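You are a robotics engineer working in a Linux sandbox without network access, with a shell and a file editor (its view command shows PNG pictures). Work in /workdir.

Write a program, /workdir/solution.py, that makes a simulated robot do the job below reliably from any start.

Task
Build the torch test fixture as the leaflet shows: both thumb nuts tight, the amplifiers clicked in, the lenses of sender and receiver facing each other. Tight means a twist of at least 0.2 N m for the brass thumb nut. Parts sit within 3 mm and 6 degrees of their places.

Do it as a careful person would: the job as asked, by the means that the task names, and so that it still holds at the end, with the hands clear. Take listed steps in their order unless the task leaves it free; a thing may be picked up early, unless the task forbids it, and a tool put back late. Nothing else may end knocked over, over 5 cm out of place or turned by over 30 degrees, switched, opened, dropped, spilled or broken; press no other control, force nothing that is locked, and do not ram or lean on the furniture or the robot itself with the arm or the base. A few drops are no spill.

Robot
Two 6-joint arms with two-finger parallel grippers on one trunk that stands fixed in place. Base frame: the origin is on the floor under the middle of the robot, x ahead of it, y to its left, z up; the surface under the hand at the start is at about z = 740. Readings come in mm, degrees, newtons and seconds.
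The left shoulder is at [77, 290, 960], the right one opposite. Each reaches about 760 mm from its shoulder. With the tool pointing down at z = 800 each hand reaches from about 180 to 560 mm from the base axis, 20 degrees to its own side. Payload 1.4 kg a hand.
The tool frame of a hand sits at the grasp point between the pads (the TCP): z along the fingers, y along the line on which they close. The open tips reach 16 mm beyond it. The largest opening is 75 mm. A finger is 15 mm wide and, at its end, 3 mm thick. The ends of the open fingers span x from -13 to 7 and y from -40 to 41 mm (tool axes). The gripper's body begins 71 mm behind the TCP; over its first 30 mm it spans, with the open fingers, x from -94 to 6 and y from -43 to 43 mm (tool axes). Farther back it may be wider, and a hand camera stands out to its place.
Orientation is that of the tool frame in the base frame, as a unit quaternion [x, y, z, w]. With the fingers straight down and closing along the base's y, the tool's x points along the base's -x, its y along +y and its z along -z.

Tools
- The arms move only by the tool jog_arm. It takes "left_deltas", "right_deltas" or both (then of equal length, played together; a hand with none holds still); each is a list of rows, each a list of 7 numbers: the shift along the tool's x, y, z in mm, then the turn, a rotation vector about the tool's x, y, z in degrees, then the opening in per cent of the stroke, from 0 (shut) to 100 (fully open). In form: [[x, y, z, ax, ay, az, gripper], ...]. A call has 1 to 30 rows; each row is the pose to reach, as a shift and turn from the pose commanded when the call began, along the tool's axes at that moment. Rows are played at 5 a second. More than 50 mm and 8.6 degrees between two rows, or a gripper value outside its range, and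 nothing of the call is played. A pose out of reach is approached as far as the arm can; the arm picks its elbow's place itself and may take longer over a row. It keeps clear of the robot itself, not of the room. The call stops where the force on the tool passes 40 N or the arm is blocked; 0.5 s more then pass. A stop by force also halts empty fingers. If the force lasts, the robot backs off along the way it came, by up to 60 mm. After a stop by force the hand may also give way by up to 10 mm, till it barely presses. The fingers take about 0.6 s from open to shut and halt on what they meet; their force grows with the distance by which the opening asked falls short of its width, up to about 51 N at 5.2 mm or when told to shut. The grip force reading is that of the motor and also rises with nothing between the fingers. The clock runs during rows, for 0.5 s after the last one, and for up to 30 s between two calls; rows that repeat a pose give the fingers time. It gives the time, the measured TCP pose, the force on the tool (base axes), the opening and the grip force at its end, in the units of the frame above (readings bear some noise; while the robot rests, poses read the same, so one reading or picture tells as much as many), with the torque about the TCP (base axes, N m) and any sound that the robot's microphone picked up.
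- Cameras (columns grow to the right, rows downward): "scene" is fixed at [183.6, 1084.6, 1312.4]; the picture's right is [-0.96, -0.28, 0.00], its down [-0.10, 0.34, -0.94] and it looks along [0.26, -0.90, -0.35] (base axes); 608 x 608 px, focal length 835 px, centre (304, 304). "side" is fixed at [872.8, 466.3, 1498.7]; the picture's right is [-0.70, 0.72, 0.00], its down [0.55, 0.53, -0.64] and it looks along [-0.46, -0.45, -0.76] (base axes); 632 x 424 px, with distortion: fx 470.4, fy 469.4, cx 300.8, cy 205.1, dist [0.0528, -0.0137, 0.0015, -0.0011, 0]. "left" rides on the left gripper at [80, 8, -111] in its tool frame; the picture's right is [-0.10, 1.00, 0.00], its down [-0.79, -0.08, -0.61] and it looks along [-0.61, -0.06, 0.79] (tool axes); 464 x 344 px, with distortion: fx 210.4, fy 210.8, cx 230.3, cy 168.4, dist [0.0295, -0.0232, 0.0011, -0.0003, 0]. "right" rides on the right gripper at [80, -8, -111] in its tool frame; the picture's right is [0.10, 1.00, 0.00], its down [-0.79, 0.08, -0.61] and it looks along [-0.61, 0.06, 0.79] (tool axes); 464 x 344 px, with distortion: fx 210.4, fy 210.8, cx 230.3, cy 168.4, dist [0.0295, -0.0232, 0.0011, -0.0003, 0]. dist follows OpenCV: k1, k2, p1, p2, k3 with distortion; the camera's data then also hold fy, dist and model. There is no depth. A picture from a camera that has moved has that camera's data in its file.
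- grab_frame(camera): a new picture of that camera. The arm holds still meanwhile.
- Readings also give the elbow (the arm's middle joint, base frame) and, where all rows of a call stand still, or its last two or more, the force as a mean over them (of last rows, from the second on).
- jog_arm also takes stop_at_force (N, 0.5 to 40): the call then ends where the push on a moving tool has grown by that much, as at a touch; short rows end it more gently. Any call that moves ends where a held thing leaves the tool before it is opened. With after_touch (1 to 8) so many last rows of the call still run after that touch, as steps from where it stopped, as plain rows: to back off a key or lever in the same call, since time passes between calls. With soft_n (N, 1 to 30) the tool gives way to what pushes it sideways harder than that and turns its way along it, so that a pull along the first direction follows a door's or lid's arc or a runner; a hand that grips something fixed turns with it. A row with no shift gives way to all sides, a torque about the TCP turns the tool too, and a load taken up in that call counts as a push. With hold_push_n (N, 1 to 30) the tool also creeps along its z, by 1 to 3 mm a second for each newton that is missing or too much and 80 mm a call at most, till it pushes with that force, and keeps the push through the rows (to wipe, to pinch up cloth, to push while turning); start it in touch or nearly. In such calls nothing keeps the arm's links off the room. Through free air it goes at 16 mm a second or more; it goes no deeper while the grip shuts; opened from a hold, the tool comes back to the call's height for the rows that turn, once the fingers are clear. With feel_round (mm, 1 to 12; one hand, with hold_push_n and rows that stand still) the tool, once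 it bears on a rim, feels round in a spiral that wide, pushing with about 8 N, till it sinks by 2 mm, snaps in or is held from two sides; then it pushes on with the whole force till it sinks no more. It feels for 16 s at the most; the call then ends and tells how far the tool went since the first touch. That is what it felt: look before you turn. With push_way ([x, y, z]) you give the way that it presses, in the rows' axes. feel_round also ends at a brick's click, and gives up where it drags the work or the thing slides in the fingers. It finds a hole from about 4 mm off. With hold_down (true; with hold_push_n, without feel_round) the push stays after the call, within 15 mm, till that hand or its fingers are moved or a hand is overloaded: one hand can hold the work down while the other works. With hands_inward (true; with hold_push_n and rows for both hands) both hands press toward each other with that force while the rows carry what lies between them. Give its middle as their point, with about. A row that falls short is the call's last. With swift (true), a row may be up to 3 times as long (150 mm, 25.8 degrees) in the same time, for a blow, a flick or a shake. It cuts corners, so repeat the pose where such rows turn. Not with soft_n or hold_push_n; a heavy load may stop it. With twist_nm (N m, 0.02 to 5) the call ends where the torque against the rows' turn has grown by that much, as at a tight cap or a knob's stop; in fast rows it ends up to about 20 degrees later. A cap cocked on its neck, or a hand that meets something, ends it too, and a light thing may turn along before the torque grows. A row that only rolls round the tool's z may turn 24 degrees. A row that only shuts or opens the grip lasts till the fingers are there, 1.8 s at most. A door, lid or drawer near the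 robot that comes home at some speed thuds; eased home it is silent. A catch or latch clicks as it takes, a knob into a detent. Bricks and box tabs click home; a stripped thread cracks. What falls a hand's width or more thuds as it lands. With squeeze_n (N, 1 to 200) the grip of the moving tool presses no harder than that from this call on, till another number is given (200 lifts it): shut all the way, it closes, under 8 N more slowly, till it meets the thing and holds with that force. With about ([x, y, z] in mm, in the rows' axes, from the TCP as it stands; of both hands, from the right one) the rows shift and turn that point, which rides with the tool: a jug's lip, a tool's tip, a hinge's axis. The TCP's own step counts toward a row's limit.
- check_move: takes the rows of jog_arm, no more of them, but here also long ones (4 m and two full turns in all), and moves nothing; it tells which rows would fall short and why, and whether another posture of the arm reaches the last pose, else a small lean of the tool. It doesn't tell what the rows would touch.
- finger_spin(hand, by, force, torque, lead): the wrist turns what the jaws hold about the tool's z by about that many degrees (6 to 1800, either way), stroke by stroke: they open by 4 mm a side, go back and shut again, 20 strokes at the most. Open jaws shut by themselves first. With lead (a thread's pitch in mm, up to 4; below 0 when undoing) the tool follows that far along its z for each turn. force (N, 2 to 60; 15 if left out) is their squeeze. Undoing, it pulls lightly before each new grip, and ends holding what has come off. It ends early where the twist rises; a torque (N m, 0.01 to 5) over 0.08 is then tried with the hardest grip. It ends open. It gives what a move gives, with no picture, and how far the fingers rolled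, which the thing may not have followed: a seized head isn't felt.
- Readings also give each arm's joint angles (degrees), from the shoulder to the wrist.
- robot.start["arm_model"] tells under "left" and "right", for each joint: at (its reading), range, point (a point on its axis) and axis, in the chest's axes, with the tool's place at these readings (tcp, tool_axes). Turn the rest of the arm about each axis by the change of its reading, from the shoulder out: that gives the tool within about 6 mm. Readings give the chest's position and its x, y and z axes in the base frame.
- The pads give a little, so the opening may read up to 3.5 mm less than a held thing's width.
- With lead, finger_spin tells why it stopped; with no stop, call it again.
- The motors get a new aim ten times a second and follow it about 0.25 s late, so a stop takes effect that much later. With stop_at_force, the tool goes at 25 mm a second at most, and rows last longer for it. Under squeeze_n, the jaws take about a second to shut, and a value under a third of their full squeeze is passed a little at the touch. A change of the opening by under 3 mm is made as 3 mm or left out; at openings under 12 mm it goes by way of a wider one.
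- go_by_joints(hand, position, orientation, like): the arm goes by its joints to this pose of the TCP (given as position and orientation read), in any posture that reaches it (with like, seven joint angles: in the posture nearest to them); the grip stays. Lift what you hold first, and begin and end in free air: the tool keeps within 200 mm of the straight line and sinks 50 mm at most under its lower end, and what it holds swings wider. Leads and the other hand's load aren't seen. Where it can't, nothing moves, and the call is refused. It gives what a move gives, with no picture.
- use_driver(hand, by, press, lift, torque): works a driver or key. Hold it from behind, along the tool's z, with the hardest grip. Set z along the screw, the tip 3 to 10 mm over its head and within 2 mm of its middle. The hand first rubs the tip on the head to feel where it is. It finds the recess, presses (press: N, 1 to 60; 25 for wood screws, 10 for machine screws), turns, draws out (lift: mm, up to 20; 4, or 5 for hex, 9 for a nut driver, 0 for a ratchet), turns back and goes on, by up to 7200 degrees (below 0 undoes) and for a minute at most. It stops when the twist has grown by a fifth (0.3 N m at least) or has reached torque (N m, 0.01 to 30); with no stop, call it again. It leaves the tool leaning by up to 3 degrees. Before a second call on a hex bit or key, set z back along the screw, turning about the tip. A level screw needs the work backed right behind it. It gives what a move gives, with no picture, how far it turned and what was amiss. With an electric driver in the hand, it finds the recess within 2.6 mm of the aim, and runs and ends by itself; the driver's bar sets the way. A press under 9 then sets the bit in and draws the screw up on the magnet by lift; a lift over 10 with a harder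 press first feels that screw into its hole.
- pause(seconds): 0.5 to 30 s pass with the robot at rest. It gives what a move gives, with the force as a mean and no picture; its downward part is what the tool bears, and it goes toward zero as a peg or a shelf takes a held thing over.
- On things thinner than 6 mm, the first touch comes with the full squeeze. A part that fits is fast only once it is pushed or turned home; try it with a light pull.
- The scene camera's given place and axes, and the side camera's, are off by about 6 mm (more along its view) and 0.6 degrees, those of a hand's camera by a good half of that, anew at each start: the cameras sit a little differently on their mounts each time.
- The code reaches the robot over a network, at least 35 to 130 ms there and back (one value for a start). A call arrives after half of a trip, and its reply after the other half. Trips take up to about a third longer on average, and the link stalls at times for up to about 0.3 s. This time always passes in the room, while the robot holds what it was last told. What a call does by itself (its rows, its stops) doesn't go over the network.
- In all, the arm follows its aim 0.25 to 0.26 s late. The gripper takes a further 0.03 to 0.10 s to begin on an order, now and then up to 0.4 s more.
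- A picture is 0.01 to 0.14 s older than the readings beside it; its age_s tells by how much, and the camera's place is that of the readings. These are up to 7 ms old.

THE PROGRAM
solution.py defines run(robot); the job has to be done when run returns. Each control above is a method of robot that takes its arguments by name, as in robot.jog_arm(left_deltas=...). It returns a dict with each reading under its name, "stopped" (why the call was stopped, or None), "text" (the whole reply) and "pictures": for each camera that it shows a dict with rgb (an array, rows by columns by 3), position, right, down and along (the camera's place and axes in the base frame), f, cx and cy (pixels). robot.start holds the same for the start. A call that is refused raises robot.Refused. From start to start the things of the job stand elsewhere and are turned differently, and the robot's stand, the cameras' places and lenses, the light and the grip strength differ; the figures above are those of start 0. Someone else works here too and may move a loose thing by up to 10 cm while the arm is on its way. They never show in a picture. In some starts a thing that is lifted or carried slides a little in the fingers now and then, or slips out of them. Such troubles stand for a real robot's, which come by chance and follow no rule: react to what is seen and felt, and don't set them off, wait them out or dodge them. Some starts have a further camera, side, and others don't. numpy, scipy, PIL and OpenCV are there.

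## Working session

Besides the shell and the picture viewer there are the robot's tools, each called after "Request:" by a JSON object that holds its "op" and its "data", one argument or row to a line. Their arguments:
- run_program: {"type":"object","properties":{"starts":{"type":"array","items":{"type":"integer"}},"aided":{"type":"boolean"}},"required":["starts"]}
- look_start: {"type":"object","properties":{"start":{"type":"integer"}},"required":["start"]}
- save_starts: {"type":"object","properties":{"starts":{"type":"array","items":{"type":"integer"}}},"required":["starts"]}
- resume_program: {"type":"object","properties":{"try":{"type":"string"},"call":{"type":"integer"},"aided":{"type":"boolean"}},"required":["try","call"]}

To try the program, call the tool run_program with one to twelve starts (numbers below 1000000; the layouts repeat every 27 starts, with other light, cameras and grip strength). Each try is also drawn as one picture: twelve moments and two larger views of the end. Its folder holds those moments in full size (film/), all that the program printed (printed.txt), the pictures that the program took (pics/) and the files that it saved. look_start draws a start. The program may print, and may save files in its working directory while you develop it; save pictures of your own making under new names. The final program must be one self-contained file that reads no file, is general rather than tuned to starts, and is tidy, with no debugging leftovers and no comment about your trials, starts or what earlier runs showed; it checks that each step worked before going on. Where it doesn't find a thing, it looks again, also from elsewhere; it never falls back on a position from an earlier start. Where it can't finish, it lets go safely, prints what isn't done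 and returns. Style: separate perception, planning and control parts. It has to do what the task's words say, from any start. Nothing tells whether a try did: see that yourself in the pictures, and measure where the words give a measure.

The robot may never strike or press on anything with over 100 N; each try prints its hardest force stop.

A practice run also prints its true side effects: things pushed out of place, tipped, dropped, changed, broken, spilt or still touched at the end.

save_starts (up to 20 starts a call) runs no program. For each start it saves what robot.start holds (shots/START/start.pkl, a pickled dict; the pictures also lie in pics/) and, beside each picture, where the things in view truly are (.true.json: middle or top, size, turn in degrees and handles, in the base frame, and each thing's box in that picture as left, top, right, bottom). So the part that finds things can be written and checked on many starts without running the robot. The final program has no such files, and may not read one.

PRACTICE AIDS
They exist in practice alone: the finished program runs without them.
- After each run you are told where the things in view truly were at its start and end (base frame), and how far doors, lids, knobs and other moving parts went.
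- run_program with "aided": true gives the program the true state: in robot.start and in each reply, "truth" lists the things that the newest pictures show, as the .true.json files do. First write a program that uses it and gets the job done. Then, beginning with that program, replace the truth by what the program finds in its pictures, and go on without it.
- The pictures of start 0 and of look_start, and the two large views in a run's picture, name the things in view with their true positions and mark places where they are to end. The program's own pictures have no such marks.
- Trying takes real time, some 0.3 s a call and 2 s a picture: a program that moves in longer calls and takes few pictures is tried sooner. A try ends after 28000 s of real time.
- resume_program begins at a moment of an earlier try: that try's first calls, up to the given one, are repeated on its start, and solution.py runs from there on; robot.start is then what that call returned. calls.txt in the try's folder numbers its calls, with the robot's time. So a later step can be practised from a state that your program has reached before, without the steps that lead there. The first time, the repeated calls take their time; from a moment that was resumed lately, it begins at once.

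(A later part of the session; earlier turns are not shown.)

```bash
cd /workdir && cat src/g_plan.py
```

```text
# ----------------------------------------------------------------------------
# Planning: grasps, regrasps and ways through the air
# ----------------------------------------------------------------------------
FINGER_ROOM, TIP_TOUCH, HOVER = 12.0, 1.5, 30.0
MOVE_COST, HARD_GRASP = 1.5, 1.6
TALLEST_LOOSE = 845.0
CORNERS = np.r_[[0, 4, 49, 45], len(FINGER) + np.array([0, 4, 49, 45]), 2 * len(FINGER) + np.array([0, 4, 5, 9, 18])]


def tilt_of(tools):
    return angle_between(tools[..., :3, 2], -EZ)


def way_out(tools):
    """The steepest direction in which open fingers slide off a part."""
    return unit(EZ - tools[..., :3, 1] * tools[..., 2:3, 1])


def posture_costs(arm, tools):
    """How awkward each tool pose is for an arm: inf where it is out of reach."""
    q = arm.calibration.rough_joints(tools)
    room = np.minimum(joint_room(q), joint_room(arm.calibration.rough_joints(shifted(tools, HOVER * EZ))) + 2)
    reach_left = UPPER_ARM * FOREARM / (UPPER_ARM + FOREARM) * (1 - np.cos(np.radians(q[..., 2] - ELBOW_BEND)))
    cost = (0.5 * (tilt_of(tools) / 45) ** 2 + 0.6 * np.clip(1 - room / 16, 0, 1) ** 2 + 0.1 * (q[..., 5] / 100) ** 2
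            + 1.3 * np.exp(-reach_left / 13) + arm.wariness(q))
    return np.where(room > 2.5, cost, np.inf)


@dataclass(eq=False)
class Spot:
    """A pose of a part, with the cost of holding it there by each hand, symmetry and grasp."""
    pose: np.ndarray
    costs: np.ndarray
    checked: bool = False


class GraspPlanner:
    """Finds the cheapest chain of grasps that takes a part to a seat, by way of rests on the mat if need be.

    If a hand holds the part, its grasp comes first among all, and is allowed a tighter fit."""

    def __init__(self, arms, bench, part, last_resorts=False, wider=0.0):
        self.arms, self.bench, self.kind = arms, bench, part.kind
        usable = (self.kind.penalties < LAST_RESORT) | last_resorts
        self.grasps, self.penalties = self.kind.grasps[usable], self.kind.penalties[usable]
        self.widths, self.allowances = self.kind.widths[usable], np.zeros(usable.sum())
        for arm in arms:
            if arm.held is part:
                self.grasps, self.penalties = np.r_[[inverse(arm.in_hand)], self.grasps], np.r_[0, self.penalties]
                self.widths, self.allowances = np.r_[arm.opening - 3, self.widths], np.r_[2.0, self.allowances]
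        self.openings, scene = np.minimum(self.widths + FINGER_ROOM + wider, 74), bench.shape(part)
        is_floor = np.isin(scene.material, (MATERIAL["table"], MATERIAL["mat"]))
        self.floor, self.things = scene[is_floor], scene[~is_floor]

    def tools(self, place):
        """The tool poses for each symmetry and grasp."""
        return place @ self.kind.symmetries[:, None] @ self.grasps

    def best_tool(self, spot, hand, grasp):
        return self.tools(spot.pose)[np.argmin(spot.costs[hand, :, grasp]), grasp]

    def spot(self, place, floor=TABLE_TOP):
        """Rates all grasps at a pose by reach, by their height over a level floor and by how the weight twists them."""
        tools = self.tools(place)
        costs = np.full((len(self.arms),) + tools.shape[:2], np.inf, np.float32)
        symmetry, grasp = np.nonzero(tools[..., 2, 2] < -0.42)
        balls = apply(tools[symmetry, grasp], gripper_balls("left", self.openings)[:, CORNERS][grasp])
        gaps = balls[..., 2] - RADII[CORNERS] - floor - np.where(FINGERS[CORNERS], -TIP_TOUCH, 3)
        clear = gaps.min(1, initial=50) + self.allowances[grasp] > 0
        symmetry, grasp = symmetry[clear], grasp[clear]
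        held = tools[symmetry, grasp]
        levers = np.sum(np.cross(place[:3, 3] - (held @ pose(PAD_CENTRE))[:, :3, 3], EZ) * held[:, :3, 1], 1)
        for cost, arm in zip(costs, self.arms):
            cost[symmetry, grasp] = (posture_costs(arm, held) + self.penalties[grasp] / 2
                                     + (levers * self.kind.weight / 70) ** 2)
        return Spot(place, costs)

    def check(self, spot):
        """Adds what the things round a spot cost to its grasps."""
        for cost, arm in zip(spot.costs, self.arms):
            symmetry, grasp = np.nonzero(np.isfinite(cost))
            tools, openings = self.tools(spot.pose)[symmetry, grasp], self.openings[grasp]
            floor = ball_gaps(arm.hand, tools, openings, self.floor) - np.where(FINGERS, -TIP_TOUCH, 4)
            things = ball_gaps(arm.hand, tools, openings, self.things, 16.0) - np.where(FINGERS, 0.5, 4)
            aslant = (np.abs(tools[:, 2, 1]) > 0.15) & (things.min(1, initial=50) > -2)
            leaving = shifted(tools[aslant], 20 * way_out(tools[aslant]))
            things[aslant] = np.minimum(things[aslant], ball_gaps(arm.hand, leaving, openings[aslant], self.things))
            own = np.min([body_room(arm.hand, arm.calibration.rough_joints(shifted(tools, height * way_out(tools))),
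                                    openings) for height in (0, 18, 36)], 0) - 1.5 * BODY_ROOM
            shut = ball_gaps(arm.hand, tools, self.widths[grasp], self.things, 3.0).min(1, initial=50) - 0.5
            floor, things = floor.min(1, initial=50), np.minimum(things.min(1, initial=50), own)
            tightness = 0.8 * np.exp(-np.maximum(floor, 0) / 1.5) + 1.2 * np.exp(-np.maximum(things, 0) / 3)
            fits = np.min([floor, things, shut], 0) + self.allowances[grasp] > 0
            cost[symmetry, grasp] += np.where(fits, tightness, np.inf)
        spot.checked = True

    def rests(self):
        """Spots on clear stretches of the mat, for each way up and each heading of the part; the plate has its cradles."""
        if self.kind is PLATE and self.things.distance(apply(PLATE_ON_CRADLES, PLATE.skin)).min() > -1:
            return [self.spot(place) for place in PLATE_ON_CRADLES @ turns(2)]
        points = np.mgrid[-170:51:20, -260:261:20, MAT_TOP + 12:MAT_TOP + 13].reshape(3, -1).T
        room, spots = self.things.distance(points, 90.0), []
        merit = np.where(room > np.linalg.norm(self.kind.skin[:, :2], axis=1).max() + 14, room, -np.inf)
        between = np.mean([arm.calibration.stand[:3, 3] for arm in self.arms], 0) + 340 * EX
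        merit = merit - 0.15 * np.linalg.norm((points - between)[:, :2], axis=1)
        for _ in range(4):
            point = points[np.argmax(merit)]
            if not np.isfinite(merit.max()):
                break
            merit[np.linalg.norm(points - point, axis=1) < 85] = -np.inf
            for rest in self.kind.rests:
                upright = abs(rest[2, 2]) > 0.9
                height = MAT_TOP - self.kind.shape.at(pose(rotation=rest)).lowest()
                for yaw in [0] if upright and self.kind.is_round else range(0, 360, 20):
                    place = pose((*point[:2], height), about(2, yaw) @ rest)
                    if self.things.distance(apply(place, self.kind.skin)).min() > 8:
                        spots.append(self.spot(place, MAT_TOP))
                        spots[-1].costs += 0.4 * (self.kind.is_round and not upright)
        return spots

    def chain(self, start, spots):
        """The cheapest way from a start on to spots[0], as (cost, [(hand, grasp, spot)])."""
        while True:
            costs = np.array([spot.costs.min(1).ravel() for spot in spots])
            to_go, following = costs[0] + MOVE_COST, np.zeros(costs.shape[1], int)
            for _ in range(3):
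                via = costs + (costs + to_go).min(1)[:, None] + MOVE_COST
                following, to_go = np.where(via.min(0) < to_go, via.argmin(0), following), np.minimum(to_go, via.min(0))
            here, moves = start.costs.min(1).ravel(), []
            total = np.min(here + to_go)
            if not np.isfinite(total):
                return total, []
            while not moves or moves[-1][2] is not spots[0]:
                held = np.argmin(here + to_go)
                moves.append((*divmod(held, len(self.grasps)), spots[following[held]]))
                here = costs[following[held]]
            unchecked = {spot for spot in [start] + [move[2] for move in moves] if not spot.checked}
            if not unchecked:
                return total, moves
            for spot in unchecked:
                self.check(spot)

    def route(self, start, seat):
        """The cost and the moves from a start to a seat, and the seat's spot."""
        goal = self.spot(self.bench.goal(seat))
        goal.costs += np.maximum(tilt_of(self.tools(goal.pose)) - seat.steepest, 0) / 4
        cost, moves = self.chain(start, [goal])
        if cost > 2 * MOVE_COST + 1:
            cost, moves = self.chain(start, [goal] + self.rests())
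        return cost, moves, goal


@dataclass
class Pick:
    """The first grasp of a part on the way to its seat, and the cost of the whole way.

    A grasp may be askew by an angle about the upright: the part then turns as the fingers close on it."""
    cost: float
    arm: object
    tool: np.ndarray
    width: float
    opening: float
    skew: float


def plan_pick(arms, bench, part, seat):
    """The best pick of a part for a seat; None if there is none. Rougher grasps are tried where all others are hard."""
    best = None
    for last_resorts, skew in ((False, 0), (True, 0), (True, 13), (True, -13), (True, 26), (True, -26)):
        planner = GraspPlanner(arms, bench, part, last_resorts, 0.4 * abs(skew))
        start = planner.spot(nudged(part.pose, np.r_[np.zeros(5), skew]))
        planner.check(start)
        if not np.isfinite(start.costs.min()):
            continue
        cost, moves, _ = planner.route(start, seat)
        cost += abs(skew) / 20
        if moves and (best is None or cost < best.cost):
            hand, grasp, _ = moves[0]
            best = Pick(cost, arms[hand], planner.best_tool(start, hand, grasp), planner.widths[grasp],
                        planner.openings[grasp], skew)
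        if best and start.costs.min() < HARD_GRASP:
            break
    return best


def grasp_cost(arms, bench, part, without=None, filled=()):
    """How hard the easiest grasp of a part would be without some other part, or with some seats filled."""
    bench = copy.copy(bench)
    bench.parts = [other for other in bench.parts if other is not without]
    bench.obstacles = bench.obstacles + [seat.kind.shape.at(bench.goal(seat)) for seat in filled]
    planner = GraspPlanner(arms, bench, part)
    spot = planner.spot(part.pose)
    planner.check(spot)
    return spot.costs.min()


def plan_early_picks(arms, bench, seats):
    """The parts that are to be brought out first, since the growing fixture would hem them in."""
    kinds = [seat.kind for seat in seats]
    return [part for part in bench.loose() if grasp_cost(arms, bench, part, filled=seats[:kinds.index(part.kind)])
            > max(HARD_GRASP, grasp_cost(arms, bench, part) + 0.6)]


def plan_clearing(arms, bench, part):
    """A loose neighbour that is better moved before a part is taken up; None if there is none."""
    cost = grasp_cost(arms, bench, part)
    near = [other for other in bench.loose() if 0 < np.linalg.norm(other.position - part.position) < 130]
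    costs = [grasp_cost(arms, bench, part, other) + grasp_cost(arms, bench, other) for other in near if cost > HARD_GRASP]
    return near[np.argmin(costs)] if costs and min(costs) < cost - 0.3 else None


def plan_place(arms, bench, arm, seat):
    """The pose to take a held part to next, and whether that is its seat; None if there is no way on."""
    for last_resorts in (False, True):
        planner = GraspPlanner(arms, bench, arm.held, last_resorts)
        start = Spot(None, np.full((len(arms), 1, len(planner.grasps)), np.inf), checked=True)
        start.costs[arms.index(arm), 0, 0] = 0
        _, moves, goal = planner.route(start, seat)
        if moves:
            hand, grasp, spot = moves[0]
            return planner.best_tool(spot, hand, grasp) @ arm.in_hand, spot is goal
    return None


def plan_rest(bench, arm):
    """A pose on the mat in which the held part can be left; None if there is none."""
    planner = GraspPlanner([arm], bench, arm.held)
    for spot in sorted(planner.rests(), key=lambda spot: spot.costs[0, :, 0].min())[:20]:
        planner.check(spot)
        if np.isfinite(spot.costs[0, :, 0].min()):
            return planner.best_tool(spot, 0, 0) @ arm.in_hand
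    return None


def plan_stroke(arms, bench, nut):
    """The arm, its first pose about the nut's middle, and the sweep of the longest easy stroke clockwise."""
    planner, best = GraspPlanner(arms, bench, nut), (0, None)
    spot = planner.spot(pose(nut.position))
    planner.check(spot)
    for arm, costs in zip(arms, spot.costs):
        for length in range(2, 14):
            stretches = np.mean([np.roll(costs, k, 0) for k in range(length + 1)], 0)
            first = np.unravel_index(np.argmin(stretches), stretches.shape)
            merit = np.log(length) + 3 - stretches[first]
            if merit > best[0]:
                best = merit, (arm, shifted(planner.tools(spot.pose)[first], -nut.position), length * 360 / len(NUT.symmetries))
    return best[1]


def easing(steps):
    """Shares of a way, one a row, that speed up and slow down smoothly and take about so many rows at top speed."""
    count = int(steps) + 2
    speed = np.minimum(np.minimum(np.arange(count) + 0.5, count - np.arange(count) - 0.7), 1.5)
    return np.cumsum(speed) / speed.sum()


def eased(start, end, step):
    """Postures from start to end, one a row; step is the top speed in mm."""
    tools = tool_at(np.linspace(start, end, 5))
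    twists = twist_between(tools[:-1], tools[1:])
    length = max(np.linalg.norm(twists[:, :3], axis=1).sum(), 5.5 * np.linalg.norm(twists[:, 3:], axis=1).sum())
    return start + np.outer(easing(length / step), end - start)


def way_room(arm, postures, scene, opening=None):
    """The least room between the scene and the gripper, with what it holds, at each posture."""
    tools = arm.calibration.tool(postures, 0)
    room = np.minimum(ball_gaps(arm.hand, tools, np.full(len(tools), opening or arm.opening), scene, 32.0).min(1),
                      1.5 * body_room(arm.hand, postures, opening or arm.opening))
    if arm.held:
        room = np.minimum(room, scene.distance(apply(tools @ arm.in_hand, arm.held.kind.skin)).min(1))
    return room


def plan_hover(arm, tool, scene, opening=None, least=20):
    """The posture least far off a tool pose that gives the hand room, if it can be with the elbow as at that pose."""
    final, postures = arm.calibration.joints(tool, 0), []
    for height in range(least, least + 111, 8):
        target = shifted(tool, height * EZ + (0 if arm.held else min(height, 30) * (way_out(tool) - EZ)))
        q = arm.posture_for(target, free=LIGHT_JOINTS, weights=(1, 1, 1, 0.1, 0.1, 0.1), start=final)
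        if np.linalg.norm(twist_between(arm.calibration.tool(q, 0), target)) > 3.5:
            q = arm.posture_for(target, start=final)
        postures.append((way_room(arm, q[None], scene, opening)[0] - 0.04 * height, q))
        if postures[-1][0] > 11:
            break
    return max(postures, key=lambda posture: posture[0])[1]


def plan_way(arm, goal, scene, opening=None):
    """Corner postures for a way to a goal posture that keeps clear of the scene; None if there is none.

    On a long way, an empty hand passes over all that may stand loose on the table."""
    ends, best = np.array([arm.q, goal]), (-np.inf, None)
    opening, end_tools = max(opening or 0, arm.opening), tool_at(ends)
    end_room, levels = way_room(arm, ends, scene, opening) - 1, end_tools[:, 2, 3]
    is_long = np.linalg.norm(np.diff(end_tools[:, :2, 3], axis=0)) > 60 and not arm.held
    lowest = max(levels.min(), (TALLEST_LOOSE + 25 - arm.calibration.stand[2, 3]) if is_long else -np.inf)
    for rise, pull in ((0, 0), (20, 0), (40, 0), (65, 0), (95, 0), (110, 60), (160, 40), (200, 110)):
        tools = shifted(end_tools, np.outer(np.maximum(lowest + rise - levels, 0), EZ)
                        - pull * unit(end_tools[:, :3, 3] * (1, 1, 0)))
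        corners = np.array([ends[0], *np.clip(joints_for(tools), JOINT_LOW, JOINT_HIGH), goal])
        postures = np.concatenate([eased(a, b, 9.0) for a, b in zip(corners, corners[1:])])
        away = np.linalg.norm((tool_at(postures)[:, None, :2, 3] - end_tools[:, :2, 3]), axis=2)
        wanted = np.minimum(28, (np.minimum(end_room, 14) + 0.5 * away).min(1))
        room = way_room(arm, postures, scene, opening)
        if np.min(room - wanted) > best[0] and room.min() > min(end_room.min() - 2, 6):
            best = np.min(room - wanted), corners[1:]
        if best[0] > 0:
            break
    return best[1]


def plan_view(arm, point, distance, scene, keep_out, earlier=()):
    """The cost and posture of a clear look at a point, unlike the earlier directions of view; None if there is none."""
    bearing = point - arm.calibration.stand[:3, 3]
    yaw, tilt, stretch = np.mgrid[-105:106:15, -40:51:10, 1:2.3:0.2].reshape(3, -1)
    rotations = about(2, np.degrees(np.arctan2(bearing[1], bearing[0])) + yaw) @ about(1, -tilt) @ DOWN
    mount = arm.calibration.camera_in_tool
    sights = rotations @ mount[:3, :3] @ unit((0, -0.38, 1))
    tools = pose(point - sights * distance * stretch[:, None] - rotations @ mount[:3, 3], rotations)
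    postures, eyes = arm.calibration.rough_joints(tools), apply(tools, mount[None, :3, 3])[:, 0]
    lines = point + (eyes - point)[:, None] * np.linspace(0.25, 1, 12)[:, None]
    good = np.flatnonzero((joint_room(postures) > 6) & (scene.distance(lines).min(1) > 8))
    good = good[way_room(arm, postures[good], keep_out) > 15] if len(good) else good
    if not len(good):
        return np.inf, None
    costs = 3 * (stretch - 1) + ((angle_between(sights, -EZ) - 35) / 35) ** 2 + np.abs(postures - arm.q).max(1) / 300
    costs += 2 * arm.wariness(postures)
    for sight in earlier:
        costs += 1.5 * np.exp(-(angle_between(sights, sight) / 30) ** 2)
    best = good[np.argmin(costs[good])]
    return costs[best], postures[best]
```

```bash
cd /workdir && cat dev/lg.sh; dev/lg.sh runs/031_start191/log.txt | grep -B7 -A2 '^!! Try' | cut -c1-220 | head -120
```

```text
#!/bin/bash
sed 's/np.True_/1/g; s/np.False_/0/g; s/np.float64//g; s/array//g; s/  */ /g; s/\[ /[/g; s/ \]/]/g; s/ {}//; s/999999*[0-9]//g; s/000000*[0-9]//g' "$@"
 post ([-84.1 -94.3 781] 1.64 99 TRUE[0.1 0.3 -0.0] t0/0 y91)
SET UP 152.9 (scene side) | wall 346 cpu 72 rob 88 pic 17/21
== buff [-1.0 -35.0] t 153 call 73 | wall 362 cpu 78 rob 88 pic 17/21
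 sight#4 buff Rss b 0.2 sh 0.18 lead 99 moved [2.6 -24.0 -2.0] 90 TRUE[9.5 -3.9 2.0] t0/90 y113
 sight#5 buff R b 0.49 sh 0.23 lead 99 moved [5.9 -18.7 0.0] 0 TRUE[6.3 -9.1 -0.0] t0/0 y113
 sight#6 buff RR b 0.68 sh 0.13 lead 99 moved [9.9 -23.3 -2.0] 90 TRUE[2.2 -4.6 2.0] t0/90 y113
 sight#7 buff RRR b 0.68 sh 0.13 lead 99 moved [9.9 -23.3 -2.0] 90 TRUE[2.2 -4.6 2.0] t0/90 y113
!! Trying again: the buffer is not where it was 198
 recover 198.5
== buff [-1.0 -35.0] t 201 call 91 | wall 419 cpu 88 rob 117 pic 22/27
--
 press 13 z 760.8 F TRUE[-0.2 -1.1 2.7] t0/0 y90
 heard snap 1406.5
 press 17 z 759.44 F TRUE[0.2 -1.5 3.1] t0/0 y90
 sink 1 [0.4 -1.4 8.6 0.4 0.3 -0.7] of 6 n 10
 sight#61 ampl Rss b 1.51 sh 0.61 lead 30 moved [-0.2 0.1 0.0] 0 TRUE[0.0 -0.1 0.5] t0/0 y90
 SEATED ampl [-0.1 0.1 0.0] 0 TRUE[-0.2 0.0 0.5] t0/0 y90
== ampl [-41.8 85.0] t 1411 call 721 | wall 1698 cpu 187 rob 1194 pic 119/183
!! Trying again: there is no clear way 1425
 recover 1424.6
== ampl [-41.8 85.0] t 1425 call 722 | wall 1712 cpu 195 rob 1200 pic 119/183
!! Trying again: there is no clear way 1425
 recover 1424.6
== ampl [-41.8 85.0] t 1425 call 722 | wall 1720 cpu 203 rob 1200 pic 119/183
!! Trying again: there is no clear way 1425
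 recover 1424.6
== ampl [-41.8 85.0] t 1425 call 722 | wall 1730 cpu 211 rob 1200 pic 119/183
!! Trying again: there is no clear way 1425
 recover 1424.6
== ampl [-41.8 85.0] t 1425 call 722 | wall 1739 cpu 219 rob 1200 pic 119/183
!! Trying again: there is no clear way 1425
 recover 1424.6
== ampl [-41.8 85.0] t 1425 call 722 | wall 1748 cpu 227 rob 1200 pic 119/183
!! Trying again: there is no clear way 1425
 recover 1424.6
== ampl [-41.8 85.0] t 1425 call 722 | wall 1757 cpu 235 rob 1200 pic 119/183
!! Trying again: there is no clear way 1425
 recover 1424.6
== ampl [-41.8 85.0] t 1425 call 722 | wall 1766 cpu 243 rob 1200 pic 119/183
!! Trying again: there is no clear way 1425
 recover 1424.6
SKIPPING ampl
--
 held#74 1 [-0.1 0.1 -0.3 0.1 -0.1 -0.1] TRUE[-0.7 -1.1 10.6] t179/1 y17
 carried True to [16.1 68.6 814] tilt 51 over 13.45
 peck 0 trim [-1.9 1.4 -0.0] 3 down 789.37 end [5.0 -5.4 11.9 -1.2 -1.7 -0.6] sag [0.3 0.0 0.0] c 817
 peck 1 trim [-0.5 0.5 -0.1] 3 down 789.58 end [4.6 -3.7 11.3 -1.0 -2.2 -0.4] sag [0.1 0.1 0.0] c 825
 sink 1 [5.6 -3.1 11.9 -1.0 -2.4 -0.4] of 12 n 1
 sight#75 hold Lss b 1.21 sh 0.52 lead 44 moved [-4.7 2.4 0.9] 0 TRUE[-0.4 -1.0 11.1] t180/0 y16
 sight#76 hold R b 0.99 sh 0.45 lead 32 moved [-4.4 1.7 0.9] 0 TRUE[-0.7 -0.3 11.1] t180/0 y16
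!! Trying again: the barrel holder does not sit in its place 1656
 recover 1656.5
== hold [16.0 68.0] t 1659 call 838 | wall 1972 cpu 268 rob 1362 pic 137/216
--
 carried True to [16.1 68.6 814] tilt 20 over 12.43
 peck 1 trim [0.2 0.0 -0.1] 0 down 786.69 end [5.6 0.2 11.6 0.4 -1.8 -0.8] sag [0.0 0.0 0.0] c 862
 sink 1 [6.5 0.4 12.3 0.6 -1.9 -0.9] of 12 n 1
 sight#80 hold Rss b 1.63 sh 0.66 lead 57 moved [-5.0 -0.6 12.0] 180 TRUE[-0.1 0.0 -0.0] t180/180 y17
 sight#81 hold R b 0.4 sh 0.25 lead 22 moved [-3.2 -0.7 0.5] 5 TRUE[-1.9 0.1 11.5] t180/5 y17
 sight#82 hold RR b 0.75 sh 0.28 lead 3 moved [-3.4 -1.0 0.4] 5 TRUE[-1.7 0.4 11.6] t180/5 y17
 sight#83 hold RRR b 0.38 sh 0.23 lead 11 moved [-3.1 -1.1 -0.4] 5 TRUE[-2.0 0.5 12.4] t180/5 y17
!! Trying again: the barrel holder does not sit in its place 1726
 recover 1726.5
== hold [16.0 68.0] t 1730 call 882 | wall 2035 cpu 276 rob 1410 pic 144/229
```

```bash
cd /workdir && cat dev/cs.py dev/lk.py dev/m3.py; sed -n 1,100p src/a_geometry.py
```

```text
"""load saved cases"""
from load import *
import glob,re
KINDS={k.name:k for k in STOCK}
def mkview(d):
    v=View.__new__(View); d=dict(d); v.raw=cv2.imdecode(d.pop('png'),-1); fr=cv2.imdecode(d.pop('free'),-1); v.__dict__.update(d); v.free=fr; v.set_balance(v.balance); return v
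def load_case(path):
    c=pickle.load(open(path,'rb')); c['views']=[mkview(d) for d in c['views']]; B=Bench(); b=c['bench']; B.base=b['base']; B.obstacles=[Shape(*o) for o in b['obstacles']]
    seats=leaflet_steps(); B.parts=[Part(KINDS[x[0]]) for x in b['parts']]
    for p,(n,po,lost,seat) in zip(B.parts,b['parts']):
        p.pose,p.lost=po,lost
        if seat: p.seat=min((s for s in seats if s.kind is p.kind),key=lambda s:np.linalg.norm(np.array(s.centre)-p.position))
    c['bench']=B; c['part']=B.parts[c['index']] if 'index' in c else None; return c
def cpath(run,n): return glob.glob(f'/workdir/runs/{run}/case_{n:03d}_*.pkl')[0]
def true_of(c,kind,place):
    T=[t for t in c['truth'] if t['name']==kind.name]
    if not T: return None
    p=apply(place,(3*('beam' in kind.name),0,0)); t=min(T,key=lambda t:np.linalg.norm(np.array(t['centre'])-c['F']-p)); return np.array(t['centre'])-c['F']-p,t
def crop(v,shape,others,s=5,half=45,extra=None):
    E=visible_edges(v,shape,others); im=overlay(v,E,s)
    if extra is not None: im=overlay(v,visible_edges(v,extra,others),s,(0,255,255),im)
    u=v.project(shape.centre.mean(0)); x0,y0=np.clip(u-half,0,[v.width-2*half,v.height-2*half]).astype(int)
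    return im[y0*s:(y0+2*half)*s,x0*s:(x0+2*half)*s]
def save(ims,name,cols=4):
    ims=ims+[ims[0]*0]*(-len(ims)%cols); cv2.imwrite('/workdir/v/'+name,np.concatenate([np.concatenate(ims[i:i+cols],1) for i in range(0,len(ims),cols)])[...,::-1])
np.set_printoptions(precision=1,suppress=True,linewidth=200)
def arms_of(c):
    A=[]
    for h,d in zip(HANDS,c['arms']):
        a=Arm.__new__(Arm); a.hand=h; a.q=d['q']; a.heading=np.zeros(6); a.opening=d['opening']; a.held=None; a.in_hand=None; a.load=0; a.sag=np.zeros(6); a.grip=a.opening; a.mishaps=[]
        a.calibration=Calibration.__new__(Calibration); a.calibration.__dict__.update(d['cal']); A.append(a)
    A[0].partner,A[1].partner=A[::-1]; return A
def place_of(c):
    W=Workplace.__new__(Workplace); W.bench=c['bench']; W.arms=arms_of(c); W.keep_out=[]; return W
from cs import *
import sys
def show(run,n,half=60,s=2,maxv=3):
    c=load_case(cpath(run,n)); p=c['part']; P=c['result'] if c['result'] is not None else p.pose; others=c['bench'].shape(p); ims=[]
    V=sharpest(c['views'],P[:3,3],maxv); F=Finder(V,others,p.kind)
    for v in V:
        u=v.project(P[:3,3]); x0,y0=np.clip(u-half,0,[v.width-2*half,v.height-2*half]).astype(int)
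        cut=lambda im:cv2.resize(im[y0:y0+2*half,x0:x0+2*half],None,fx=s,fy=s,interpolation=cv2.INTER_CUBIC)
        ims.append(cut(v.raw)); m=[F.maps[v,k] for k in F.materials]; L=np.stack([m[-1],m[0],m[-1]],-1); im=cut(np.uint8(127+127*L))
        for q in visible_edges(v,p.kind.shape.at(P),others).points: cv2.circle(im,tuple(((v.project(q)-(x0,y0))*s).astype(int).tolist()),0,(255,0,0),-1)
        ims.append(im)
    print(run,n,[(v.camera,round(float(F.colour_score([v],P[None])[0]),2)) for v in V],F.colour_score(V,P[None]))
    return ims+[ims[0]*0]*(2*maxv-len(ims))
if __name__=='__main__':
    ims=[]
    for a in sys.argv[1:]:
        r,ns=a.split(':')
        for n in ns.split(','): ims+=show(sorted(glob.glob('/workdir/runs/*_start'+r+'/case_%03d*'%int(n)))[-1].rsplit('/',1)[0].split('/')[-1],int(n),70,1.5 if 0 else 2)
    save(ims,'t7.png',6)
from cs import *
import sys
run,a,b=sys.argv[1],int(sys.argv[2]),int(sys.argv[3])
np.set_printoptions(precision=2,suppress=True,linewidth=220)
for m in pickle.load(open(f'/workdir/runs/{run}/moves.pkl','rb')):
    if a<=m['call']<=b and 'q1' in m:
        A=np.array(m['aims'],float); print(m['call'],'/'.join(m['by'][-2:]),len(A),'dq',m['q1']-m['q0'],'aim-q',A[-1]-m['q1'],'goal-q',(m['goal']-m['q1']) if m['by'][-1]=='follow' else '','dp',twist_between(m['tool0'],m['tool1'])[:3].round(1))
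print(m['q1'])
# ----------------------------------------------------------------------------
# Geometry: poses, solids and rays (mm and degrees)
# ----------------------------------------------------------------------------
EX, EY, EZ = np.eye(3)


def unit(v):
    v = np.asarray(v, float)
    return v / np.maximum(np.linalg.norm(v, axis=-1, keepdims=True), 1e-12)


def turn(vector):
    """Rotation matrices of rotation vectors."""
    return Rotation.from_rotvec(np.array(vector, float), degrees=True).as_matrix()


def turn_vector(rotation):
    return Rotation.from_matrix(rotation).as_rotvec(degrees=True)


def about(axis, angle):
    """Rotation matrices about a coordinate axis (0, 1 or 2)."""
    angle = np.radians(angle)
    i, j = (axis + 1) % 3, (axis + 2) % 3
    r = np.zeros(np.shape(angle) + (3, 3))
    r[..., axis, axis] = 1
    r[..., i, i] = r[..., j, j] = np.cos(angle)
    r[..., j, i] = np.sin(angle)
    r[..., i, j] = -np.sin(angle)
    return r


def pose(position=(0, 0, 0), rotation=np.eye(3)):
    position, rotation = np.asarray(position, float), np.asarray(rotation, float)
    t = np.zeros(np.broadcast_shapes(position.shape[:-1], rotation.shape[:-2]) + (4, 4))
    t[..., :3, :3], t[..., :3, 3], t[..., 3, 3] = rotation, position, 1
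    return t


def inverse(t):
    back = np.swapaxes(t[..., :3, :3], -1, -2)
    return pose(-(back @ t[..., :3, 3:])[..., 0], back)


def apply(t, points):
    return np.asarray(points, float) @ np.swapaxes(t[..., :3, :3], -1, -2) + (
        t[:3, 3] if t.ndim == 2 else t[..., None, :3, 3])


def shifted(t, shift):
    out = np.array(t)
    out[..., :3, 3] += shift
    return out


def nudged(t, twist):
    """A pose shifted by twist[:3] and turned about its own origin by twist[3:], in outer axes."""
    twist = np.asarray(twist, float)
    return pose(t[..., :3, 3] + twist[..., :3], turn(twist[..., 3:]) @ t[..., :3, :3])


def twist_between(a, b):
    rotation = b[..., :3, :3] @ np.swapaxes(a[..., :3, :3], -1, -2)
    return np.concatenate([b[..., :3, 3] - a[..., :3, 3], turn_vector(rotation)], -1)


def carry_over(offset):
    """Takes a twist about one point to the same twist about a point that lies offset from it."""
    matrix = np.eye(6)
    matrix[:3, 3:] = np.radians(np.cross(np.eye(3), offset)).T
    return matrix


def doubt_of(shift, rotation, axes=np.eye(3)):
    """The covariance of a twist, from its deviations along and about the given axes."""
    both = np.kron(np.eye(2), axes) * np.r_[np.ones(3) * shift, np.ones(3) * rotation]
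    return both @ both.T


def angle_between(a, b):
    return np.degrees(np.arccos(np.clip(np.sum(unit(a) * unit(b), -1), -1, 1)))


def swing(a, b):
    """The smallest rotation that takes direction a to direction b."""
    axis = np.cross(a, b)
    if np.linalg.norm(axis) < 1e-9:
        axis = np.cross(a, EX if abs(a[0]) < 0.9 else EY)
    return turn(unit(axis) * angle_between(a, b))


class Shape:
    """A union of boxes and cylinders, each of one material."""

    FIELDS = ("round", "axes", "centre", "half", "material")

    def __init__(self, *arrays):
        self.round, self.axes, self.centre, self.half, self.material = arrays

    def __len__(self):
```

```bash
cd /workdir && cat src/c_arm.py
```

```text
# ----------------------------------------------------------------------------
# The arm: six joints (yaw, shoulder, elbow, pitch, sway, roll), the same way round for both hands
# ----------------------------------------------------------------------------
HANDS = {"left": 1, "right": -1}
UPPER_ARM, FOREARM, ELBOW_BEND, WRIST_LINK = 264.0, 252.24, 13.76, 74.0
WRIST_TO_TCP = np.array([44.0, 0.0, 166.3])
JOINT_LOW = np.array([-100.0, -60, 24, -84, -84, -114])
JOINT_HIGH = np.array([100.0, 112, 168, 85, 84, 114])
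STIFFNESS = np.radians([80.0, 80, 80, 10, 10, 10])
ALL_JOINTS, LIGHT_JOINTS = np.ones(6, bool), np.arange(6) != 2
SHOULDER, WRIST_JOINTS = np.arange(6) == 1, np.arange(6) > 2
DOWN = np.diag([-1.0, 1, -1])


def foot(hand):
    return np.array([60.0, 300.0 * HANDS[hand], 960.0])


def chain(q):
    """A point on each joint's axis, the axes, and the tool's pose, seen from the arm's foot."""
    q = np.asarray(q, float)
    yaw = about(2, q[..., 0])
    shoulder = yaw[..., 0] * 20
    elbow = shoulder + (yaw @ about(1, q[..., 1]))[..., 2] * UPPER_ARM
    pitch_point = elbow + (yaw @ about(1, q[..., 1] + q[..., 2] - ELBOW_BEND))[..., 2] * FOREARM
    pitched = yaw @ about(1, q[..., 1] + q[..., 2] + q[..., 3])
    wrist = pitch_point + pitched[..., 2] * WRIST_LINK
    tool = pitched @ about(0, q[..., 4]) @ about(2, q[..., 5])
    points = np.stack([0 * wrist, shoulder, elbow, pitch_point, wrist, wrist], -2)
    axes = np.stack([yaw[..., 2], yaw[..., 1], yaw[..., 1], yaw[..., 1], pitched[..., 0], tool[..., 2]], -2)
    return points, axes, pose(wrist + tool @ WRIST_TO_TCP, tool)


def tool_at(q):
    return chain(q)[2]


def joints_for(tool):
    """The posture for each tool pose; a pose that is too far gives a straight elbow."""
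    wrist = tool[..., :3, 3] - tool[..., :3, :3] @ WRIST_TO_TCP
    yaw = np.degrees(np.arctan2(wrist[..., 1], wrist[..., 0]))
    m = about(2, -yaw) @ tool[..., :3, :3]
    pitch = np.arctan2(m[..., 0, 2], m[..., 2, 2]) % (2 * np.pi)
    out = np.hypot(wrist[..., 0], wrist[..., 1]) - 20 - WRIST_LINK * np.sin(pitch)
    up = wrist[..., 2] - WRIST_LINK * np.cos(pitch)
    bend = np.arccos(np.clip((out ** 2 + up ** 2 - UPPER_ARM ** 2 - FOREARM ** 2) / (2 * UPPER_ARM * FOREARM), -1, 1))
    shoulder = np.degrees(np.arctan2(out, up) - np.arctan2(FOREARM * np.sin(bend), UPPER_ARM + FOREARM * np.cos(bend)))
    elbow = np.degrees(bend) + ELBOW_BEND
    return np.stack([yaw, shoulder, elbow, np.degrees(pitch) - shoulder - elbow,
                     np.degrees(np.arcsin(np.clip(-m[..., 1, 2], -1, 1))),
                     np.degrees(np.arctan2(m[..., 1, 0], m[..., 1, 1]))], -1)


def joint_room(q):
    """Degrees left to the nearest joint limit."""
    return np.minimum(q - JOINT_LOW, JOINT_HIGH - q).min(-1)


def jacobian(q, point=None):
    """Shift of a point on the tool (mm) and turn of the tool (degrees) for a degree of each joint."""
    points, axes, tool = chain(q)
    point = tool[:3, 3] if point is None else point
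    return np.c_[np.radians(np.cross(axes, point - points)), axes].T


def weight_torque(q):
    """The torque of the arm's own weight on each joint, roughly (N m)."""
    points, axes, tool = chain(q)
    centres = np.concatenate([(points[..., :4, :] + points[..., 1:5, :]) / 2,
                              apply(tool, np.array([(0, 0, 20), (3, 0, 70)]) - WRIST_TO_TCP)], -2)
    carried = np.triu(np.tile([0, 1.47, 0.98, 0.47, 0.4, 0.6], (6, 1)))
    levers = carried @ centres - carried.sum(1)[:, None] * points
    return np.sum(np.cross(levers, -0.00981 * EZ) * axes, -1)


def read_joints(hand, reply):
    """The posture from all readings of a reply together, finer than the joint readings alone."""
    angles, side = reply[hand + "_joint angles"], -HANDS[hand]
    q = np.array([side * angles[0], angles[1], angles[3], angles[4], side * (angles[5] - 90), side * angles[6]])
    points, _, tool = chain(q)
    read = pose(reply[hand + "_position"] - foot(hand), Rotation.from_quat(reply[hand + "_orientation"]).as_matrix())
    elbow = jacobian(q, points[2])[:3] * [1, 1, 0, 0, 0, 0]
    rows = np.r_[np.eye(6) / 0.04, jacobian(q) / np.repeat([0.12, 0.06], 3)[:, None], elbow / 0.3]
    errors = np.r_[np.zeros(6), twist_between(tool, read) / np.repeat([0.12, 0.06], 3),
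                   (reply[hand + "_elbow"] - foot(hand) - points[2]) / 0.3]
    return q + np.linalg.lstsq(rows, errors, rcond=None)[0]


def finger_balls(profile, across):
    """Balls (x, y, z, radius) that fill a finger whose pad lies in y = 0, from rows of its level, back and thickness."""
    levels, backs, thicknesses = np.array(profile).T
    balls = []
    for z in (14.7, 11, 7, 2, -4, -11, -20, -31, -44, -58):
        radius = np.interp(z, levels, thicknesses) / 2
        balls += [(x, radius, z, radius) for x in np.linspace(np.interp(z, levels, backs) + radius, 6.3 - radius, across)]
    return np.array(balls)


FINGER = finger_balls([(-58, -67, 23), (16, -8, 3)], 5)  # with the hollow behind its curved back
FINGERTIP = finger_balls([(-30, -26, 15), (-15, -17, 9), (0, -12, 5), (16, -8, 3)], 4)[:28]  # as it looks
PALM = np.array([(x, y, -73, 6) for x in (-88, 0) for y in (-38, -19, 0, 19, 38)]
                + [(x, y, -85, 17) for x in (-77, -44, -11) for y in (-27, 27)]
                + [(-44, 0, -112, 42), (-44, 0, -160, 42)], float)
CAMERA_ARM = np.array([(80, 8, -111, 18), (54, 6, -120, 9), (32, 4, -124, 9), (12, 2, -128, 9)], float)
RADII = np.r_[FINGER, FINGER, PALM, CAMERA_ARM][:, 3]
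FINGERS = np.arange(len(RADII)) < 2 * len(FINGER)
PIECES = np.repeat(range(4), [len(FINGER), len(FINGER), len(PALM), len(CAMERA_ARM)])


def gripper_balls(hand, opening):
    """The centres, in the tool's frame, of the balls that stand for the gripper at each opening."""
    centres = np.r_[FINGER, FINGER * (1, -1, 1, 1), PALM, CAMERA_ARM * (1, HANDS[hand], 1, 1)][:, :3]
    return centres + np.multiply.outer(np.asarray(opening) / 2, np.outer(np.array([1, -1, 0, 0])[PIECES], EY))


def ball_gaps(hand, tools, openings, scene, enough=12.0):
    """The room between the scene and each ball of the gripper at each pose, as far as it is less than enough."""
    centres, gaps = apply(tools, gripper_balls(hand, openings)), np.empty((len(tools), len(RADII)))
    for balls in (RADII < 20, RADII >= 20):
        gaps[:, balls] = scene.distance(centres[:, balls], enough + RADII[balls].max()) - RADII[balls]
    return np.minimum(gaps, enough)


BODY_ROOM, UPPER_ARM_RADIUS, WRIST_RADIUS = 4.0, 44.0, 45.0
HALF_HULL = np.array([(1, -1, 11, 10, 1), (-8, -3, -16, 21, 1), (-43, -5, -56, 35, 1), (-81, 12, -62, 19.5, 1),
                      (-3, 15, -60, 15.5, 1), (1, 13, -38, 10, 1), (-70, 15, -85, 29, 0), (-10, 23, -85, 16, 0)])
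HULL = np.r_[HALF_HULL, HALF_HULL * (1, -1, 1, 1, -1),  # balls as x, y, z, radius, and the finger that they move with
             [(-44, 0, -133, 34, 0), (-44, 0, -172, 34, 0), (84, 9, -122, 19, 0), (54, 0, -129, 4, 0), (88, 0, -106, 3, 0)]]


def body_room(hand, postures, opening):
    """The room between a hand and the robot's stand or upper arm, as the robot reckons it to keep clear of itself."""
    points, _, tools = chain(postures)
    balls = (HULL[:, :3] + np.multiply.outer(np.asarray(opening) / 2, np.outer(HULL[:, 4], EY))) * (1, HANDS[hand], 1)
    centres = np.concatenate([apply(tools, balls), points[:, 3:4]], 1)
    along, offsets = unit(points[:, 2:3] - points[:, 1:2]), centres - points[:, 1:2]
    offsets = offsets - along * np.clip(np.sum(offsets * along, -1, keepdims=True), 0, UPPER_ARM)
    gaps = np.minimum(ROBOT_STAND.distance(centres + foot(hand), 80.0), np.linalg.norm(offsets, axis=-1) - UPPER_ARM_RADIUS)
    return np.minimum((gaps - np.r_[HULL[:, 3], WRIST_RADIUS]).min(1), 32)


def drag(q):
    """The degrees by which each joint trails its aim through friction."""
    return np.array([0.35, 0.35, 0.5, 0.7, 0.85, 0.82]) + np.abs(weight_torque(q)) * (0, 0.11, 0.08, 0.5, 0, 0)


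class Calibration:
    """Where a hand truly is in the fixture's frame, learnt from the places at which its camera was seen to stand."""

    OFFSET, FLEX, PLAY, STAND, MOUNT = (slice(6 * i, 6 * i + 6) for i in range(5))
    SPREAD = np.r_[[2.2] * 6, 1e-3, 0.08, 0.12, 0.4, 0.4, 1e-3, 0.15, 0.04, 0.04, 0.04, 0.1, 0.1,
                   15, 15, 5, 0.3, 0.3, 1.0, 2.5, 2.5, 2.5, 0.3, 0.3, 0.3]
    WANDER = np.array([0.12, 0.07, 0.07, 0.12, 0.12, 0.12])

    def __init__(self, stand, mount):
        self.first_stand, self.first_mount = stand, mount
        self.camera_in_tool = mount
        self.values, self.covariance = np.zeros(30), np.diag(self.SPREAD ** 2)
        self.records, self.drift, self.anchor = [], np.zeros(6), np.zeros(6)

    @property
    def stand(self):
        return nudged(self.first_stand, self.values[self.STAND])

    @property
    def mount(self):
        return nudged(self.first_mount, self.values[self.MOUNT])

    def bend(self, torque, heading):
        return self.values[self.OFFSET] + self.values[self.FLEX] * torque + self.values[self.PLAY] * heading

    def modelled_camera(self, q, torque, heading):
        return self.stand @ tool_at(q + self.bend(torque, heading)) @ self.mount

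    def camera(self, q, heading):
        nearness = np.exp(-np.sum((q - self.anchor) ** 2, -1, keepdims=True) / 25 ** 2)
        return nudged(self.modelled_camera(q, weight_torque(q), heading), self.drift * nearness)

    def tool(self, q, heading):
        return self.camera(q, heading) @ inverse(self.camera_in_tool)

    def jacobian(self, q, point):
        """The twist about a point of the fixture's frame for a degree of each joint."""
        stand = self.stand
        return np.kron(np.eye(2), stand[:3, :3]) @ jacobian(q + self.values[self.OFFSET], apply(inverse(stand), point))

    def rough_joints(self, tools):
        return joints_for(inverse(self.stand) @ tools) - self.bend(np.array([0, 8, 5, 0.5, 0, 0]), 0)

    def joints(self, tool, heading):
        q = self.rough_joints(tool)
        for _ in range(3):
            q = q + self.rough_joints(tool) - self.rough_joints(self.tool(q, heading))
        return q

    def sensitivity(self, q, heading):
        """How the camera's pose changes with each value, and the doubt that no value explains."""
        camera = self.camera(q, heading)
        joints = self.jacobian(q, camera[:3, 3])
        slopes = np.c_[joints, joints * weight_torque(q), joints * heading,
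                       carry_over(camera[:3, 3] - self.stand[:3, 3]),
                       np.kron(np.eye(2), (camera @ inverse(self.mount))[:3, :3])]
        return slopes, joints * self.WANDER ** 2 @ joints.T + doubt_of(0.3, 0.05)

    def doubt(self, q, heading):
        slopes, floor = self.sensitivity(q, heading)
        return slopes @ self.covariance @ slopes.T + floor

    def learn(self, q, heading, fit):
        slopes, floor = self.sensitivity(q, heading)
        weight = np.linalg.solve(np.eye(6) + fit.information @ floor, fit.information)
        self.records.append((q, weight_torque(q), heading, fit.pose, weight, slopes))
        postures, torques, headings, seen, weights, slopes = map(np.array, zip(*self.records))
        for _ in range(4):
            errors = twist_between(self.modelled_camera(postures, torques, headings), seen)
            misfit = np.einsum("ni,nij,nj->n", errors, weights, errors)
            trusted = weights / (1 + misfit / max(15.0, 3 * np.median(misfit)))[:, None, None]
            weighted = np.einsum("nij,nik->njk", slopes, trusted)
            self.covariance = np.linalg.inv(np.einsum("njk,nkl->jl", weighted, slopes) + np.diag(self.SPREAD ** -2.0))
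            self.values = self.values + self.covariance @ (
                np.einsum("njk,nk->j", weighted, errors) - self.values / self.SPREAD ** 2)
        self.drift, self.anchor = twist_between(self.modelled_camera(q, torques[-1], heading), fit.pose), q
```

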